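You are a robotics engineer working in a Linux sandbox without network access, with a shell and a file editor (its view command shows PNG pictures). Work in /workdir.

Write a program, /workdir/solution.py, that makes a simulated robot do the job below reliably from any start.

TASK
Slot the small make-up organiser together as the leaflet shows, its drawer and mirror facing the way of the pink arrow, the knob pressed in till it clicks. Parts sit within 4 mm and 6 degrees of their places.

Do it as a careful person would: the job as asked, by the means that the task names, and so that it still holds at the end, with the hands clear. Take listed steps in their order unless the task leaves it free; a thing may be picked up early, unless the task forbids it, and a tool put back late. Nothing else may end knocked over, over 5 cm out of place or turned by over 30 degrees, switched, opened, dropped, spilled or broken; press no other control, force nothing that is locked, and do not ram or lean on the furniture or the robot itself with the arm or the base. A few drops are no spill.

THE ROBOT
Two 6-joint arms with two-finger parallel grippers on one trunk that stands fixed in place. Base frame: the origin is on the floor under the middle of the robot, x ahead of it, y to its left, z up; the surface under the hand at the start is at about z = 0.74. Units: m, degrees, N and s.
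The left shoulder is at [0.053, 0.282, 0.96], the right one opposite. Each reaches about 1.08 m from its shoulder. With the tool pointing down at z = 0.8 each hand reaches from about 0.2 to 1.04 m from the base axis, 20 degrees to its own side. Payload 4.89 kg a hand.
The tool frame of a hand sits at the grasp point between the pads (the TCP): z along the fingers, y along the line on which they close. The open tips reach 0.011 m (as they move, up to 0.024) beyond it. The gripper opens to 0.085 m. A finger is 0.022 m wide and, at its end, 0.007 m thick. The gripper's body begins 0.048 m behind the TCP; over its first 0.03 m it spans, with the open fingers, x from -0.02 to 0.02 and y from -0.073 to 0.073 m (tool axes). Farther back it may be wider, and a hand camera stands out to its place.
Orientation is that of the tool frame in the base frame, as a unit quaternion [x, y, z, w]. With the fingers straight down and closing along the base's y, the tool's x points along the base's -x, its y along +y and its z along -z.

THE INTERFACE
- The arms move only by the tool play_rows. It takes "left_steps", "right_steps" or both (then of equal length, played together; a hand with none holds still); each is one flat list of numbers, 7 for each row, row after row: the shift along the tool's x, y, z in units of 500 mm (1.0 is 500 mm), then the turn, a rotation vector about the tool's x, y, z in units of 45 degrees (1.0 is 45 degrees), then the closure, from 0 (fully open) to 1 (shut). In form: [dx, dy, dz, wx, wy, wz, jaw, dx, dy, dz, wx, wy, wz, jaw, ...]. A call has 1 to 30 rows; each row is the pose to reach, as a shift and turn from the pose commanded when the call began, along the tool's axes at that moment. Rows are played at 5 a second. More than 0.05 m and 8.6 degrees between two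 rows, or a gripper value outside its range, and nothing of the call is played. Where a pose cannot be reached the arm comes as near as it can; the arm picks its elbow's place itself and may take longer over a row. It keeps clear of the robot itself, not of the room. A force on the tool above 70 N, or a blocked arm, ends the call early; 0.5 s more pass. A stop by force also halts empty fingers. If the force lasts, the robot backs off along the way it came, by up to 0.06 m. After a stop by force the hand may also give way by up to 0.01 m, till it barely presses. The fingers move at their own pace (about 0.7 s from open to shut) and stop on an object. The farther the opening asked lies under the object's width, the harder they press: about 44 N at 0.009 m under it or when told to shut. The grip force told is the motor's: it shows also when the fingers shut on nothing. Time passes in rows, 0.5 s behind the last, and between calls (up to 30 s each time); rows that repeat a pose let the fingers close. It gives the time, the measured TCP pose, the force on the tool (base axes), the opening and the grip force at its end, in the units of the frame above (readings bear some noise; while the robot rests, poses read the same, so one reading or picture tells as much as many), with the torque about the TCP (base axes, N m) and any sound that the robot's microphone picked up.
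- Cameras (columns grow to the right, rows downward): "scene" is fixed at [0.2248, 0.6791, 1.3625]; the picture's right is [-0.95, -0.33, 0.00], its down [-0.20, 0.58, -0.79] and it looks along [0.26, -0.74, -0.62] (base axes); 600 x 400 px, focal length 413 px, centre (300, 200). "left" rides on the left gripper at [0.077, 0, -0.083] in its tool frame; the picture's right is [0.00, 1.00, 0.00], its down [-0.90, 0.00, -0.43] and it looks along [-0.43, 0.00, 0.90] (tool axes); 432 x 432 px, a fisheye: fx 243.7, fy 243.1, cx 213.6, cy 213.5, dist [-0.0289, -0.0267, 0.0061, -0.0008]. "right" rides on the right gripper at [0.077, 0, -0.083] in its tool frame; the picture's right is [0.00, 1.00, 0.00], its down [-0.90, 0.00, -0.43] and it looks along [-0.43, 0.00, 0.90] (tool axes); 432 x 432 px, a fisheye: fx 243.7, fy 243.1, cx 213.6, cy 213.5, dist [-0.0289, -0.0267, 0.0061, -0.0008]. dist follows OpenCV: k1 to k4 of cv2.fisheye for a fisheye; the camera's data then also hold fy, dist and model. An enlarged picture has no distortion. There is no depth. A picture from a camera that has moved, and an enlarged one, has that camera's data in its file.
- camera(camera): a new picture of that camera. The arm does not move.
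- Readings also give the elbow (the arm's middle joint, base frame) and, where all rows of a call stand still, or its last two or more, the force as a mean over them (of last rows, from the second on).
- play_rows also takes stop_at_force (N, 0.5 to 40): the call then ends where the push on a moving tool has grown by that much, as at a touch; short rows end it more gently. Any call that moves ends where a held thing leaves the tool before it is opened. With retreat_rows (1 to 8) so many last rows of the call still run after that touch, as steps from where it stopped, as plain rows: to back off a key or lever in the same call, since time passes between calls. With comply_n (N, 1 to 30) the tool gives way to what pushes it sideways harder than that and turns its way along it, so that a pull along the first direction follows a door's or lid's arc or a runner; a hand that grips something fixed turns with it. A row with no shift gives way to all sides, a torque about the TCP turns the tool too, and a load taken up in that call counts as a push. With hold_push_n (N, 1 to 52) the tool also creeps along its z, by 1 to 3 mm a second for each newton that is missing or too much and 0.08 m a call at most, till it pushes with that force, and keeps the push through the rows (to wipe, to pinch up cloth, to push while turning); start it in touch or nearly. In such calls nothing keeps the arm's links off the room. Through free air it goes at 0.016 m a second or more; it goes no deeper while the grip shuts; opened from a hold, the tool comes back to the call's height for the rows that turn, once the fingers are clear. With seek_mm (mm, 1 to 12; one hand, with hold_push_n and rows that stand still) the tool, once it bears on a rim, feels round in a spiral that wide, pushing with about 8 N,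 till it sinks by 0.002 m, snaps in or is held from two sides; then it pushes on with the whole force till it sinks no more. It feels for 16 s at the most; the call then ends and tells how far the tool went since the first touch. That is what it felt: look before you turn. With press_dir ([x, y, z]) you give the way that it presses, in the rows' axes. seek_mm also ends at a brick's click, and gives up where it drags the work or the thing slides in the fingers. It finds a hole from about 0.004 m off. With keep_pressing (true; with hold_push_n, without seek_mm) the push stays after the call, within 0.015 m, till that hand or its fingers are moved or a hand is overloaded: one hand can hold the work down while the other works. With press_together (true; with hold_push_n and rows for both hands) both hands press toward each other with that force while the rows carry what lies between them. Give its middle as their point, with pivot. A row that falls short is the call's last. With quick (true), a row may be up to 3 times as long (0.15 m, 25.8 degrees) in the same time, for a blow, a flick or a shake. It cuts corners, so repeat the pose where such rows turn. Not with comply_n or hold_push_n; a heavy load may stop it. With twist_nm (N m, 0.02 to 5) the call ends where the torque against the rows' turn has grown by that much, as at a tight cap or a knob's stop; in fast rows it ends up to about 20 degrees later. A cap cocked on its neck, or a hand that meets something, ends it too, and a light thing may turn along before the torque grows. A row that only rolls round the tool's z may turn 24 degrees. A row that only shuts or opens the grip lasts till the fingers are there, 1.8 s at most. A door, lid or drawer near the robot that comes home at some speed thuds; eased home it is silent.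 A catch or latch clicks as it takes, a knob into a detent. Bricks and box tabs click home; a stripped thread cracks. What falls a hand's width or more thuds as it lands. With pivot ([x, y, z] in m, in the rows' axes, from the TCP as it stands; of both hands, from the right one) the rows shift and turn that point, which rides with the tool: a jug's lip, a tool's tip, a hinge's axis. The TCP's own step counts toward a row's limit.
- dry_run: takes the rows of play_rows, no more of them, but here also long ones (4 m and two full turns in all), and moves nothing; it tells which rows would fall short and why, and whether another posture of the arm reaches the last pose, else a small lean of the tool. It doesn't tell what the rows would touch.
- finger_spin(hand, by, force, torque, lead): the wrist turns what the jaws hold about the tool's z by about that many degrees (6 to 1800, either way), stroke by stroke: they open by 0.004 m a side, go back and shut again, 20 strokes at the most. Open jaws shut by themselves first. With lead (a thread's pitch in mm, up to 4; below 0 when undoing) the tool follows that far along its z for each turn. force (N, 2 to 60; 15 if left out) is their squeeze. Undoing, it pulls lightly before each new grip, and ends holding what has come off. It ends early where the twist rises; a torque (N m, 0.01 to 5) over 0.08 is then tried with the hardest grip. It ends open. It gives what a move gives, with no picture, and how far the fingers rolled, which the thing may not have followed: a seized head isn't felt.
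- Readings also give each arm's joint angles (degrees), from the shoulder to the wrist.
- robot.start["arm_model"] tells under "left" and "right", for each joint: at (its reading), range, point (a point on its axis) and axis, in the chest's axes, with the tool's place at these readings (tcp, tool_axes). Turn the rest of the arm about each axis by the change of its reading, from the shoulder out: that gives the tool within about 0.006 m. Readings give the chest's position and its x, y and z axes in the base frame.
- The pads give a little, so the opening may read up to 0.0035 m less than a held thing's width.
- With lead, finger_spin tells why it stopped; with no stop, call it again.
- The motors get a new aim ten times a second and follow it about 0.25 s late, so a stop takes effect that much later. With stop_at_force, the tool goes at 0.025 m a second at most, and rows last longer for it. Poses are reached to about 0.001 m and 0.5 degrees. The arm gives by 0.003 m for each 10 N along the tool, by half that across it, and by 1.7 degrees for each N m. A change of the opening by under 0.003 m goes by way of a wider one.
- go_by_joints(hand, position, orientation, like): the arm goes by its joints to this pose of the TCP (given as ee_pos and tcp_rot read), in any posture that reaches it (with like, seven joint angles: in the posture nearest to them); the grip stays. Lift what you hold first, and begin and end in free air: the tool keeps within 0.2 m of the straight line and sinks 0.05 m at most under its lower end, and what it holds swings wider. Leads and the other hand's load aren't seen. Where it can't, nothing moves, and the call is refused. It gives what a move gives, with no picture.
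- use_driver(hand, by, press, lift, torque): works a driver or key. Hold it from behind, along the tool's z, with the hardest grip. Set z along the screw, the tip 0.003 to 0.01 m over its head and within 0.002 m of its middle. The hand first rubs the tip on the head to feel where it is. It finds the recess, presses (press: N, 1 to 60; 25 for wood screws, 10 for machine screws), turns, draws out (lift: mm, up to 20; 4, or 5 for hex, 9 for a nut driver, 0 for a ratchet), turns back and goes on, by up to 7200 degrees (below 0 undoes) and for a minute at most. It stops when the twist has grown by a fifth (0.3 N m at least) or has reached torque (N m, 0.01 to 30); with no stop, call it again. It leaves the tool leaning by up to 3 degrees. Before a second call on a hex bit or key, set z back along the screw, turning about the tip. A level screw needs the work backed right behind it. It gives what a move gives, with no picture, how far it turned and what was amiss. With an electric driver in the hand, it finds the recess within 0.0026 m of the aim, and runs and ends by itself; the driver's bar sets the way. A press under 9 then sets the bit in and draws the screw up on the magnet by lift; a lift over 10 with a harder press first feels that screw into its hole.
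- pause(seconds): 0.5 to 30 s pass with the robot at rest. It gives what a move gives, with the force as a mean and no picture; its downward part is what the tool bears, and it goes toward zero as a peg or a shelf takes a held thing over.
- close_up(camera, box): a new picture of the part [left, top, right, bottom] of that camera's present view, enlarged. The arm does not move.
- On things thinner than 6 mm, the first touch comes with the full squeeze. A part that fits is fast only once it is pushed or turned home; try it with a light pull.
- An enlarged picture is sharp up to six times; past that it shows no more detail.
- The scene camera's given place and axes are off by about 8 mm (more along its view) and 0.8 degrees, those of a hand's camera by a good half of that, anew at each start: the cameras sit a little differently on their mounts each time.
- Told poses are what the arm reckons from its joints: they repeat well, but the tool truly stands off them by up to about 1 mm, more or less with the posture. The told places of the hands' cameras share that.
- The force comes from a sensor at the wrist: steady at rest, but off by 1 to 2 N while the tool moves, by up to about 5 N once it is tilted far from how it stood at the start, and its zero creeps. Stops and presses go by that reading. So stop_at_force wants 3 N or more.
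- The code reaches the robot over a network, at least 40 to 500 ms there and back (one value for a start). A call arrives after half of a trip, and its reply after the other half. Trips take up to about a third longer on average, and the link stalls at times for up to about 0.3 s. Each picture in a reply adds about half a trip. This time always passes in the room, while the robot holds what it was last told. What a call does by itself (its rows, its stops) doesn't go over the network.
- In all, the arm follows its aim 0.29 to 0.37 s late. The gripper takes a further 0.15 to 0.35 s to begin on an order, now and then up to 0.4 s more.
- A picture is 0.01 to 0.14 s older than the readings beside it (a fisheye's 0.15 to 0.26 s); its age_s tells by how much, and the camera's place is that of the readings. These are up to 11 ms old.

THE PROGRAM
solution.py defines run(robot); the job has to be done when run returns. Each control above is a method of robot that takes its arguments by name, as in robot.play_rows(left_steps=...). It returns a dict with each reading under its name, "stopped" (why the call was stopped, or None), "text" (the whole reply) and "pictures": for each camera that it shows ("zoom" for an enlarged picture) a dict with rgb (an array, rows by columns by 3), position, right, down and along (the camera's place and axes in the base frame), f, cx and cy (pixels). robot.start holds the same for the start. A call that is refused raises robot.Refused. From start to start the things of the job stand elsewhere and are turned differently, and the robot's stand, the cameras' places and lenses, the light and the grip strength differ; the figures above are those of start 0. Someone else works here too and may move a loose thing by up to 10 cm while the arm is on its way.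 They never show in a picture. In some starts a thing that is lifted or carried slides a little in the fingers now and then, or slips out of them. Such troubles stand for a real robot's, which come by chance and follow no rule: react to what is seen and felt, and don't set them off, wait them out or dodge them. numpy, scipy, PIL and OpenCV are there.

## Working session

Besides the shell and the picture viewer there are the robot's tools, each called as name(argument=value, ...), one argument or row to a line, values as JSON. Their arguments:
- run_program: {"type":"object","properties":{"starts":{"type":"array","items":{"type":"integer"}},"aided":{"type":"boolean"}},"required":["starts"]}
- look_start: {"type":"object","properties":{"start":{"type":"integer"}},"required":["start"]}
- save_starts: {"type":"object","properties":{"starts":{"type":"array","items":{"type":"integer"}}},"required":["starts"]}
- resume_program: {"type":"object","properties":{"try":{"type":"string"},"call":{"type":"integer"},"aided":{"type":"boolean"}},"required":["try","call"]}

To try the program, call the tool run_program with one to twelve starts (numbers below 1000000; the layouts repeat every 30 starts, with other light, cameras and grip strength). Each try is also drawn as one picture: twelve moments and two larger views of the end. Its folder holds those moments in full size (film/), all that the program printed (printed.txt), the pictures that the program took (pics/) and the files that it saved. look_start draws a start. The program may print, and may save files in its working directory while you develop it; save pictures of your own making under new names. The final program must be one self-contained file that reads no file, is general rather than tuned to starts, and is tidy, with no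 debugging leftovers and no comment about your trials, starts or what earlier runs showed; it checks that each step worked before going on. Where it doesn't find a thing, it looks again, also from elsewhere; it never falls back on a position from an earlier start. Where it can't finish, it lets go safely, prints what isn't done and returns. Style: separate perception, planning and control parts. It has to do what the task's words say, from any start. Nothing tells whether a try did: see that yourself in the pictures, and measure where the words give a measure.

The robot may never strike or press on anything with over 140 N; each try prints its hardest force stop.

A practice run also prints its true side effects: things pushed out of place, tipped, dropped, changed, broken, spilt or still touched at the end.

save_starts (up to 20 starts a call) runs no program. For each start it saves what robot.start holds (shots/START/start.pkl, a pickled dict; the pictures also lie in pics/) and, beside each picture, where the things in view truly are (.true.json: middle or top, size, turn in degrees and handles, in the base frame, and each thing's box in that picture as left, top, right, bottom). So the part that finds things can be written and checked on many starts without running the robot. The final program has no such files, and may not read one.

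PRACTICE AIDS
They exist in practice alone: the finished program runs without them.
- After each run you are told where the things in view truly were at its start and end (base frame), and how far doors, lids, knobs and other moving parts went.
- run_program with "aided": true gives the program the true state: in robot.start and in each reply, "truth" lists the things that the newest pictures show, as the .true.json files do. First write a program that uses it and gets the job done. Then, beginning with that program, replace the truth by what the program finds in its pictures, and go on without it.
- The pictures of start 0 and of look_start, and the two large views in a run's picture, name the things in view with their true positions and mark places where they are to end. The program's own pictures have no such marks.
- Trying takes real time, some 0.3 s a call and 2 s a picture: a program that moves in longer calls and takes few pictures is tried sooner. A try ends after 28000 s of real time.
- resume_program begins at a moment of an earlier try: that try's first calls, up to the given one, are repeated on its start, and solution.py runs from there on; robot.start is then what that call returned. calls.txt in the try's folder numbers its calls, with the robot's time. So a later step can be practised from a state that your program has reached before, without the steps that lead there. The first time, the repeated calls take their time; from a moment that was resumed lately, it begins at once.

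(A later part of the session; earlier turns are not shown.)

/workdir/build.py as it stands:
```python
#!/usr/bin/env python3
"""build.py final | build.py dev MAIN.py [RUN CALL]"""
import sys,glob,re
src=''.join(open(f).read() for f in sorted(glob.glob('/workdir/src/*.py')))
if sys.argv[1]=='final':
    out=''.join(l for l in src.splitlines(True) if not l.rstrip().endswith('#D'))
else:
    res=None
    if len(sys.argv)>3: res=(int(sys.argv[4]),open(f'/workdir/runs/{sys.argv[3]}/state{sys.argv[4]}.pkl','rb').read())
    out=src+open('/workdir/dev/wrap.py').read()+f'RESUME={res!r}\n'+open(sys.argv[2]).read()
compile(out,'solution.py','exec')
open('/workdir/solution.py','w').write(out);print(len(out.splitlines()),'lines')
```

View /workdir/pics/m2.png

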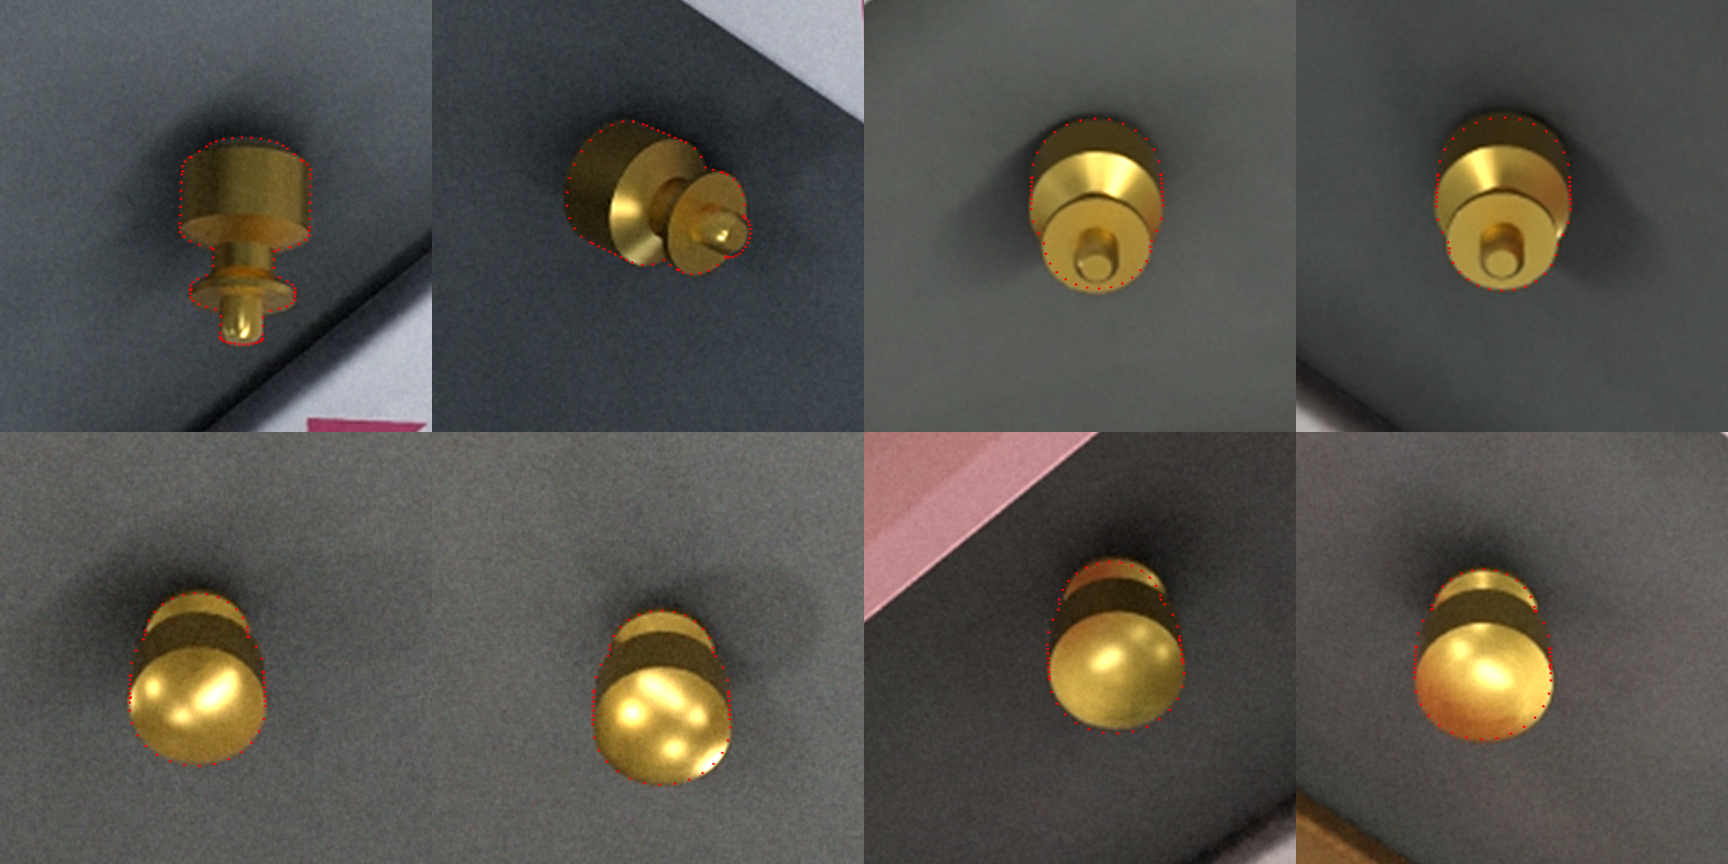

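View /workdir/pics/m.png

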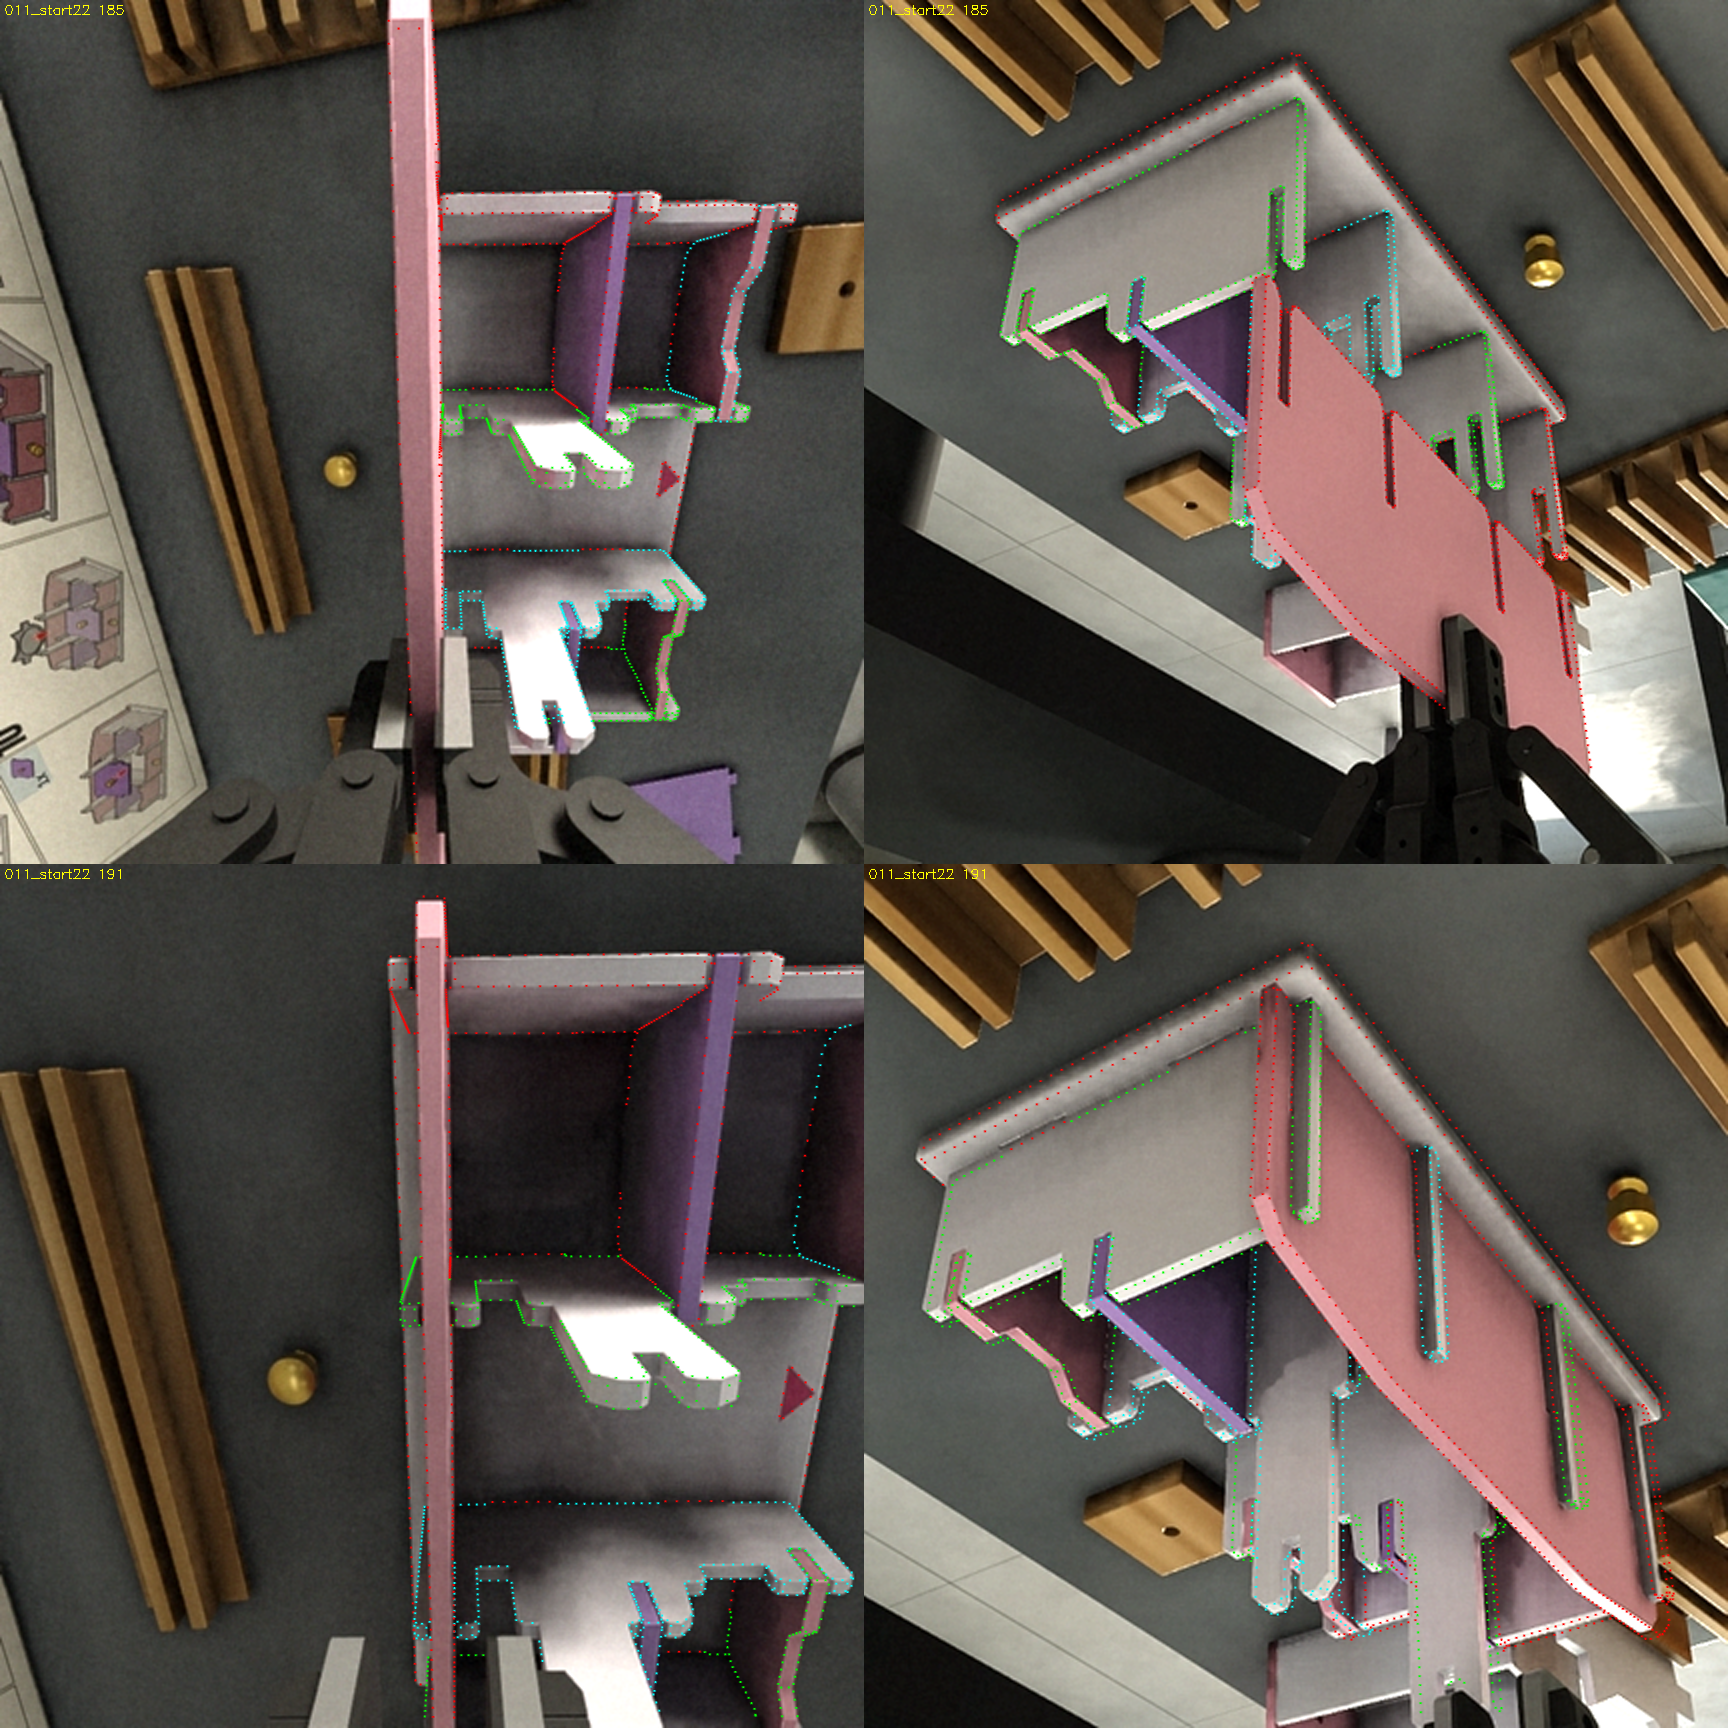

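```bash
cd /workdir && wc -l src/*.py dev/*.py build.py && cat src/00_head.py src/10_parts.py src/15_scene.py
```

```text
  288 src/00_head.py
  102 src/10_parts.py
   75 src/15_scene.py
  196 src/20_vision.py
  111 src/25_search.py
   36 src/26_knob.py
   17 src/28_calibrate.py
   90 src/30_plan.py
   84 src/40_control.py
  213 src/50_job.py
   37 dev/base0.py
   21 dev/c1.py
    8 dev/c2.py
   11 dev/c3.py
   14 dev/e1.py
   16 dev/e2.py
   24 dev/g1.py
   28 dev/g2.py
   31 dev/g3.py
   55 dev/geo.py
    7 dev/k1.py
   16 dev/lib.py
    9 dev/mont.py
   61 dev/replay.py
    7 dev/s0.py
    7 dev/v1.py
   19 dev/v2.py
   26 dev/v3.py
   21 dev/v4.py
   56 dev/wrap.py
   12 build.py
 1698 total
"""Assemble the slot-together make-up organiser with a two-armed robot.

The parts are found by fitting their known shapes to the edges in the hand
cameras' pictures, and are put together in the order of the leaflet.
Lengths are metres (outlines: millimetres), angles degrees, poses 4x4 matrices.
"""
import collections
import functools
import itertools

import cv2
import numpy as np
from scipy.optimize import least_squares
from scipy.spatial.transform import Rotation

MM = 0.001
X, Y, Z = np.eye(3)


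# =============================================================================
# Geometry
# =============================================================================

def pose(position=(0.0, 0.0, 0.0), axes=None):
    result = np.eye(4)
    result[:3, 3] = position
    if axes is not None:
        result[:3, :3] = axes
    return result


def shift(x=0.0, y=0.0, z=0.0):
    return pose((x, y, z))


def turn(axis, degrees):
    return pose(axes=Rotation.from_rotvec(np.asarray(axis) * degrees, degrees=True).as_matrix())


def inverse(frame):
    return pose(-frame[:3, :3].T @ frame[:3, 3], frame[:3, :3].T)


def apply(frame, points):
    return np.asarray(points) @ frame[:3, :3].T + frame[:3, 3]


def unit(vectors):
    return vectors / (np.linalg.norm(vectors, axis=-1, keepdims=True) + 1e-12)


def heading(frame):
    """Direction of the frame's x axis, seen from above."""
    return np.degrees(np.arctan2(frame[1, 0], frame[0, 0]))


def wrapped(degrees):
    return (degrees + 180) % 360 - 180


def motion(twist):
    """The pose for a shift (m) followed by a rotation vector (degrees)."""
    return pose(twist[:3], Rotation.from_rotvec(twist[3:], degrees=True).as_matrix())


def twist_between(start, end):
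    """Shift and rotation vector, in the axes of start, that lead to end."""
    step = inverse(start) @ end
    return np.r_[step[:3, 3], Rotation.from_matrix(step[:3, :3]).as_rotvec(degrees=True)]


def gap(start, end):
    """Distance and angle between two poses."""
    twist = twist_between(start, end)
    return np.linalg.norm(twist[:3]), np.linalg.norm(twist[3:])


def box_corners(low, high):
    return np.array(list(itertools.product(*zip(low, high))))


def cross2(a, b):
    return a[..., 0] * b[..., 1] - a[..., 1] * b[..., 0]


def anticlockwise(polygon):
    polygon = np.asarray(polygon, float)
    return polygon if cross2(polygon, np.roll(polygon, -1, 0)).sum() > 0 else polygon[::-1]


def rectangle(x0, y0, x1, y1):
    return [(x0, y0), (x1, y0), (x1, y1), (x0, y1)]


def ellipse(x, y, radius_x, radius_y, corners=24):
    angles = np.linspace(0, 2 * np.pi, corners, endpoint=False)
    return np.c_[x + radius_x * np.cos(angles), y + radius_y * np.sin(angles)]


def mirrored(half):
    """The outline that is symmetric about x = 0, from its right half."""
    return list(half) + [(-x, y) for x, y in reversed(half)]


class Slab:
    """An outline (mm) in a frame's xy plane, given a thickness about that plane."""

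    def __init__(self, outline, thickness, frame, holes=(), marks=()):
        self.frame = frame
        self.half = thickness * MM / 2
        self.loops = [anticlockwise(outline) * MM] + [anticlockwise(h)[::-1] * MM for h in holes]
        self.marks = [anticlockwise(mark) * MM for mark in marks]
        self.starts = np.vstack(self.loops)
        self.sides = np.vstack([np.roll(loop, -1, 0) - loop for loop in self.loops])
        self.low = np.r_[self.starts.min(0), -self.half]
        self.high = np.r_[self.starts.max(0), self.half]

    def covers(self, flat):
        """Which points of the slab's plane lie within its outline."""
        offset = flat[:, None] - self.starts
        spans = (offset[..., 1] >= 0) != (offset[..., 1] >= self.sides[:, 1])
        left = cross2(self.sides, offset) * self.sides[:, 1] > 0
        return (spans & left).sum(1) % 2 == 1

    def contains(self, points):
        local = apply(inverse(self.frame), points)
        inside = ((local > self.low) & (local < self.high)).all(1)
        inside[inside] = self.covers(local[inside, :2])
        return inside

    def blocks(self, points, ends):
        """Which of the sight lines from points to ends pass through the slab."""
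        back = inverse(self.frame)
        start = apply(back, points)
        way = apply(back, ends) - start + 1e-12
        bounds = (np.array([self.low, self.high])[:, None] - start) / way
        enter = np.maximum(bounds.min(0).max(1), 0)
        leave = np.minimum(bounds.max(0).min(1), 1)
        blocked = enter < leave
        if blocked.any():
            first = (start + way * enter[:, None])[blocked, :2]
            chord = (way * (leave - enter)[:, None])[blocked, None, :2]
            offset = self.starts - first[:, None]
            slant = cross2(chord, self.sides) + 1e-18
            on_chord, on_side = cross2(offset, self.sides) / slant, cross2(offset, chord) / slant
            cuts = (np.abs(on_chord - 0.5) < 0.5) & (np.abs(on_side - 0.5) <= 0.5)
            blocked[blocked] = cuts.any(1) | self.covers(first + chord[:, 0] / 2)
        return blocked

    def edges(self, spacing):
        """Edge samples as rows of (point, direction, the two adjoining faces' normals)."""
        rows = []

        def add(start, end, first, second):
            length = np.linalg.norm(end - start)
            count = max(1, int(round(length / spacing)))
            for share in (np.arange(count) + 0.5) / count:
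                rows.append([start + share * (end - start), (end - start) / length, first, second])

        for loop in self.loops:
            corners = np.c_[loop, np.zeros(len(loop))]
            normals = np.cross(unit(np.roll(corners, -1, 0) - corners), Z)
            for k, (start, end) in enumerate(zip(corners, np.roll(corners, -1, 0))):
                for face in (Z, -Z):
                    add(start + face * self.half, end + face * self.half, face, normals[k])
                if normals[k] @ normals[k - 1] < 0.9:
                    add(start - Z * self.half, start + Z * self.half, normals[k - 1], normals[k])
        for mark in self.marks:
            corners = np.c_[mark, np.full(len(mark), self.half)]
            for start, end in zip(corners, np.roll(corners, -1, 0)):
                add(start, end, Z, Z)
        rows = np.array(rows) @ self.frame[:3, :3].T
        rows[:, 0] += self.frame[:3, 3]
        return rows

    def filling(self, spacing):
        """Points spread over the slab's two faces."""
        lines = [np.linspace(a, b, int((b - a) / spacing) + 2) for a, b in
                 zip(self.low[:2] + 0.2 * MM, self.high[:2] - 0.2 * MM)]
        flat = np.array(list(itertools.product(*lines)))
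        flat = flat[self.covers(flat)]
        faces = [np.c_[flat, np.full(len(flat), z)] for z in (-self.half, self.half)]
        return apply(self.frame, np.vstack(faces))


def block(low, high):
    """An axis-aligned box between two corners (mm)."""
    return Slab(rectangle(*low[:2], *high[:2]), abs(high[2] - low[2]),
                shift(z=(low[2] + high[2]) / 2 * MM))


class Shape:
    """A rigid body made of slabs."""

    def __init__(self, slabs, spacing=3 * MM):
        self.slabs = slabs
        self.edges = np.vstack([slab.edges(spacing) for slab in slabs])
        self.low, self.high = self.edges[:, 0].min(0), self.edges[:, 0].max(0)
        self.corners = box_corners(self.low, self.high)

    def blocks(self, points, ends):
        blocked = np.zeros(len(points), bool)
        for slab in self.slabs:
            blocked |= slab.blocks(points, ends)
        return blocked

    def contour(self, eye):
        """Points and directions of the edges that face an eye."""
        points, directions, first, second = self.edges.transpose(1, 0, 2)
        sight = unit(eye - points)
        facing = np.c_[(first * sight).sum(1), (second * sight).sum(1)]
        grazed = (facing.min(1) > 0) & (facing.min(1) < 0.12)
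        keep = (facing.max(1) > 0) & ~grazed
        return points[keep], directions[keep]

    @functools.lru_cache(None)
    def filling(self, spacing):
        return np.vstack([slab.filling(spacing) for slab in self.slabs] + [self.edges[::2, 0]])


class Turned:
    """A body of revolution about z, from (radius, height) points in mm."""

    def __init__(self, profile):
        self.radii, self.heights = np.array(profile, float).T * MM
        self.low = np.r_[[-self.radii.max()] * 2, self.heights[0]]
        self.high = np.r_[[self.radii.max()] * 2, self.heights[-1]]
        self.corners = box_corners(self.low, self.high)

    def rings(self, count):
        return np.dstack([np.multiply.outer(self.radii, ellipse(0, 0, 1, 1, count)),
                          np.repeat(self.heights[:, None], count, 1)])

    def meets(self, points, ways, distances):
        probes = points[:, None] + ways[:, None] * distances[:, None]
        radii = np.interp(probes[..., 2], self.heights, self.radii, 0, 0)
        return (np.linalg.norm(probes[..., :2], axis=2) < radii - 0.1 * MM).any(1)

    def blocks(self, points, ends):
        ways = unit(ends - points)
        ahead = np.maximum(((self.low + self.high) / 2 - points)[:, None] @ ways[..., None] - 15 * MM, 0)
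        return self.meets(points + ways * ahead[:, 0], ways, np.arange(0, 30, 0.6) * MM)

    def contour(self, eye):
        """Points and directions on the silhouette."""
        points = [self.rings(28).reshape(-1, 3)]
        directions = [unit(np.cross(Z, points[0]))]
        bearing, distance = np.arctan2(eye[1], eye[0]), np.hypot(eye[0], eye[1]) + 1e-9
        for height in np.arange(self.heights[0] + 0.5 * MM, self.heights[-1], MM):
            radius, above = np.interp([height, height + 1e-5], self.heights, self.radii)
            slope = (above - radius) / 1e-5
            cosine = (radius + slope * (eye[2] - height)) / distance
            for angle in bearing + np.array([-1, 1]) * np.arccos(cosine) if abs(cosine) < 1 else ():
                outward = np.array([np.cos(angle), np.sin(angle), 0])
                points.append([outward * radius + Z * height])
                directions.append([unit(outward * slope + Z)])
        points, directions = np.vstack(points), np.vstack(directions)
        keep = ~self.meets(points, unit(eye - points), np.arange(-24, 24, 0.3) * MM)
        return points[keep], directions[keep]

    def filling(self, spacing):
        return self.rings(max(6, int(2 * np.pi * self.radii.max() / spacing))).reshape(-1, 3)


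class Node:
    """A frame that rides on a parent frame, optionally carrying a shape."""

    def __init__(self, local, parent=None, shape=None, colour=None, name=""):
        self.local, self.parent = local, parent
        self.shape, self.colour, self.name = shape, colour, name

    @property
    def world(self):
        return self.local if self.parent is None else self.parent.world @ self.local

    def rides_on(self, other):
        return self is other or (self.parent is not None and self.parent.rides_on(other))

    def attach(self, parent):
        """Change the parent and stay in place."""
        self.local = self.world if parent is None else inverse(parent.world) @ self.world
        self.parent = parent

    def corners(self):
        return apply(self.world, self.shape.corners)

    def points(self, spacing=3 * MM):
        return apply(self.world, self.shape.filling(spacing))


# =============================================================================
# The parts, and their places on the organiser's floor
# (floor frame: x along it, y away from the pink arrow, z up from its top face)
# =============================================================================

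TABLE_Z = 0.74
PANEL = 5
FLOOR_THICKNESS = 10 * MM
UPRIGHT = turn(X, 90)
TALL_X, LOW_X, POCKET_X = 42.5, 107.5, 75
FRONT_Y, BACK_Y, MAST_Y = -54, 57, 19
HOLE_Z = 22


def panel(outline, marks=()):
    """A panel standing in its own xz plane; marks are on the face towards -y."""
    return Shape([Slab(outline, PANEL, UPRIGHT, marks=marks)])


def tab(middle):
    return [(middle + x, z) for x, z in ((-12, 0), (-12, -6.4), (-10.4, -8), (10.4, -8), (12, -6.4), (12, 0))]


def notch(middle, top, bottom, width=5.8):
    half = [(width / 2 + 1.8, top), (width / 2, top - 1.8), (width / 2, bottom)]
    return [(middle + x, z) for x, z in mirrored(half)]


def wall(rear_top, front_top):
    return panel([(-65, 0)] + tab(-32) + tab(30) + [(65, 0), (65, 77), (64, 78)] + notch(BACK_Y, 78, 42)
                 + rear_top + notch(0, 78, 55.7) + [(-8, 78), (-12, 73), (-13.7, 56)]
                 + front_top + notch(FRONT_Y, 56, 35.6) + [(-62, 56), (-65, 53)])


def pocket_panel(shoulder, top):
    return panel(mirrored(tab(0)[3:] + [(25.6, 0), (29.6, 8), (29.6, shoulder), (35, shoulder)] + top))


def floor_shape():
    slots = [rectangle(side * x - 2.8, y - 12.3, side * x + 2.8, y + 12.3)
             for side in (-1, 1) for x in (TALL_X, LOW_X) for y in (-32, 30)]
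    slots += [rectangle(side * POCKET_X - 12.3, y - 2.8, side * POCKET_X + 12.3, y + 2.8)
              for side in (-1, 1) for y in (FRONT_Y, 0)]
    arrow = [(-10, -57.3), (10, -57.3), (0, -68)]
    return Shape([Slab(rectangle(-120, -70, 120, 70), 10, shift(z=-5 * MM), slots, [arrow])], 4 * MM)


FLOOR = floor_shape()
LOW_SIDE = wall([], [])
TALL_WALL = wall(notch(42, 78, 46, 10.8) + [(31, 78), (31, 137.5), (28.5, 140)] + notch(MAST_Y, 140, 126)
                 + [(9.5, 140), (7, 137.5), (7, 78)], notch(-31.2, 56, 46, 20.8))
DIVIDER = pocket_panel(56, [(35, 78)])
POCKET_FRONT = pocket_panel(36, [(35, 56), (17, 56), (10, 48)])
BACK = panel(mirrored([(x + dx, z) for x in (TALL_X, LOW_X) for dx, z in
                       ((-5.7, 0), (-2.9, 4.5), (-2.9, 42.4), (2.9, 42.4), (2.9, 4.5), (5.7, 0))]
                      + [(119, 0), (119, 78), (110, 87), (60, 96)]))
MIRROR = panel(mirrored([(13, 0), (25.7, 7), (35.2, 19), (37.7, 31), (48.5, 31), (48.5, 45), (34, 45),
                         (31.3, 67), (12.5, 56)]), marks=[ellipse(0, 27.5, 31, 23.2)])
COVER = Shape([Slab(mirrored([(39.4, -59.5), (39.4, -35.7), (44.8, -35.7), (44.8, -15.7), (39.4, -15.7),
                              (39.4, 42.5), (44.8, 42.5), (44.8, 52.5), (39.4, 52.5), (39.4, 59.5)]),
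                    PANEL, shift(z=2.5 * MM))])
DRAWER = Shape([Slab(mirrored([(35, 56.5), (35, -54.5), (38, -54.5), (38, 59.5)]), 40, shift(z=20 * MM)),
                block((-35, -54.5, 0), (35, 56.5, 3))])
DRAWER_FRONT = panel(rectangle(-39, 0, 39, 43.5), marks=[ellipse(0, HOLE_Z, 2.9, 2.9, 12)])
KNOB = Turned([(2.4, -16.5), (2.4, -11.6), (6, -11.59), (6, -10.6), (3.5, -9.1), (3.5, -5.1), (7.5, -3.7),
               (7.5, 3.8), (5, 6), (2, 6.4)])
HOLDER = Shape([Slab(rectangle(-25, -25, 25, 25), 12, shift(z=6 * MM), marks=[ellipse(0, 0, 3.5, 3.5, 12)])])


def rack(length, depth, height, grooves):
    ribs = [block((-length / 2, y + side * 3.05, 6), (length / 2, y + side * 8.8, height))
            for y in grooves for side in (-1, 1)]
    return Shape([block((-length / 2, -depth / 2, 0), (length / 2, depth / 2, 6))] + ribs, 8 * MM)


def finger_reach(opening):
    """How far the finger tips stand beyond the TCP."""
    return np.sqrt(0.0575 ** 2 - (opening / 2 - 0.0057) ** 2) - 0.0334


@functools.lru_cache(None)
def gripper(opening, margin=0):
    """The hand's shape in the tool frame, grown by a margin (mm) except at the pads."""
    inner, tip = opening / 2 / MM, finger_reach(opening) / MM
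    knuckle, knuckle_z = 65 + 0.19 * inner + margin, -62 - 0.55 * inner
    across = pose(axes=np.c_[Y, Z, X])
    slabs = []
    for side in (-1, 1):
        for width, outline in (
                (22, rectangle(inner, tip - 38, inner + 7, tip)),
                (16 + 2 * margin, rectangle(inner + 7, tip - 42, inner + 14 + margin, tip - 6 + margin / 2)),
                (38 + 2 * margin, [(inner + 1, tip - 43), (inner + 24, tip - 40 + margin),
                                   (inner + 33 + margin, tip - 48 + margin), (knuckle, knuckle_z + margin),
                                   (knuckle, knuckle_z - 12 - margin), (35, -95), (5, -80)])):
            slabs.append(Slab([(side * y, z) for y, z in outline], width, across))
    for low, high in (((-30, -38, -90), (30, 38, -64)), ((-57, -20, -102), (-35, 20, -64)),
                      ((64, -17, -120), (103, 17, -78)), ((30, -8, -125), (70, 8, -102))):
        slabs.append(block(np.array(low) - margin, np.array(high) + margin))
    slabs.append(Slab(ellipse(0, 0, 41 + margin, 41 + margin, 8), 215 + 2 * margin, shift(z=-192 * MM)))
    return Shape(slabs, 20 * MM)


DOWN = turn(Y, 180)

Grasp = collections.namedtuple("Grasp", "tool width opening")


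def grasps_at(tips, width, opening):
    """Both ways round to hold a part with the finger tips at a pose in the part's frame."""
    return [Grasp(tips @ turn(Z, angle) @ shift(z=-finger_reach(width * MM)), width * MM, opening * MM)
            for angle in (0, 180)]


def from_above(x, y, z, width=PANEL):
    return grasps_at(shift(x * MM, y * MM, z * MM) @ DOWN, width, width + 18)


def place(x, y, z=0, angle=0):
    return shift(x * MM, y * MM, z * MM) @ turn(Z, angle)


class Part(Node):
    """A part, its goal on the floor, and the height (mm) over that goal at which it meets others."""

    def __init__(self, name, shape, colour, grasps, goal, entry):
        super().__init__(shift(z=TABLE_Z), None, shape, colour, name)
        self.grasps, self.goal, self.entry = grasps, goal, entry * MM


class Scene:
    """All things of the job, where they are believed to be."""

    def __init__(self):
        sides = (("first", 1), ("second", -1))
        tall = [Part(f"{which} tall wall", TALL_WALL, "white", from_above(MAST_Y, 0, 108),
                     place(side * TALL_X, 0, angle=90), 8) for which, side in sides]
        low = [Part(f"{which} low side", LOW_SIDE, "white", from_above(-18, 0, 42),
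                    place(side * LOW_X, 0, angle=90), 8) for which, side in sides]
        dividers = [Part(f"{which} divider", DIVIDER, "lilac", from_above(0, 0, 59),
                         place(-side * POCKET_X, 0), 86) for which, side in sides]
        fronts = [Part(f"{which} pocket front", POCKET_FRONT, "pink", from_above(0, 0, 27),
                       place(-side * POCKET_X, FRONT_Y), 64) for which, side in sides]
        self.back = Part("back", BACK, "pink", from_above(0, 0, 68), place(0, BACK_Y), 78)
        self.drawer = Part("drawer", DRAWER, "white", from_above(0, -57, 16), place(0, -5.5), 140)
        self.knob = Part("knob", KNOB, "gold", [], place(0, -2.5 - 11.6, HOLE_Z) @ UPRIGHT, 5)
        self.cover = Part("cover", COVER, "lilac", from_above(0, -8.5, 8, 15), place(0, -5.5, 46), 94)
        self.mirror = Part("mirror", MIRROR, "white", from_above(0, 0, 36), place(0, MAST_Y, 95), 45)
        self.parts = [*tall, *low, *dividers, *fronts, self.back, self.drawer, self.knob, self.cover, self.mirror]

        self.floor = Node(shift(z=TABLE_Z + FLOOR_THICKNESS), None, FLOOR, "white", "floor")
        self.holder = Node(shift(z=TABLE_Z), None, HOLDER, "wood", "knob holder")
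        self.drawer_front = Node(place(0, -57), self.drawer, DRAWER_FRONT, "pink", "drawer front")
        handle = Node(place(0, -8.5, 16.6), self.cover, KNOB, "gold", "handle")
        self.things = [self.floor, self.holder, self.drawer_front, handle, *self.parts]
        self.racks = [self._rack("wide rack", (136, 160, 28), 40, [*low, *tall]),
                      self._rack("narrow rack", (84, 192, 28), 38, [self.mirror, *fronts[::-1], *dividers[::-1]]),
                      self._rack("long rack", (180, 40, 23), 0, [self.back])]
        self.unseen = set(self.things)

    def _rack(self, name, size, pitch, panels):
        grooves = (np.arange(len(panels)) - (len(panels) - 1) / 2) * pitch
        stand = Node(shift(z=TABLE_Z), None, rack(*size, grooves), "wood", name)
        for part, groove in zip(panels, grooves):
            part.parent, part.local = stand, shift(0, groove * MM, 6 * MM - part.shape.low[2])
        self.things.append(stand)
        return stand

    def group(self, root):
        """The things that ride on a node."""
        return [thing for thing in self.things if thing.rides_on(root)]

    def others(self, *roots):
        """The things that have been found and ride on none of these nodes."""
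        return [thing for thing in self.things
                if thing not in self.unseen and not any(thing.rides_on(root) for root in roots)]
```

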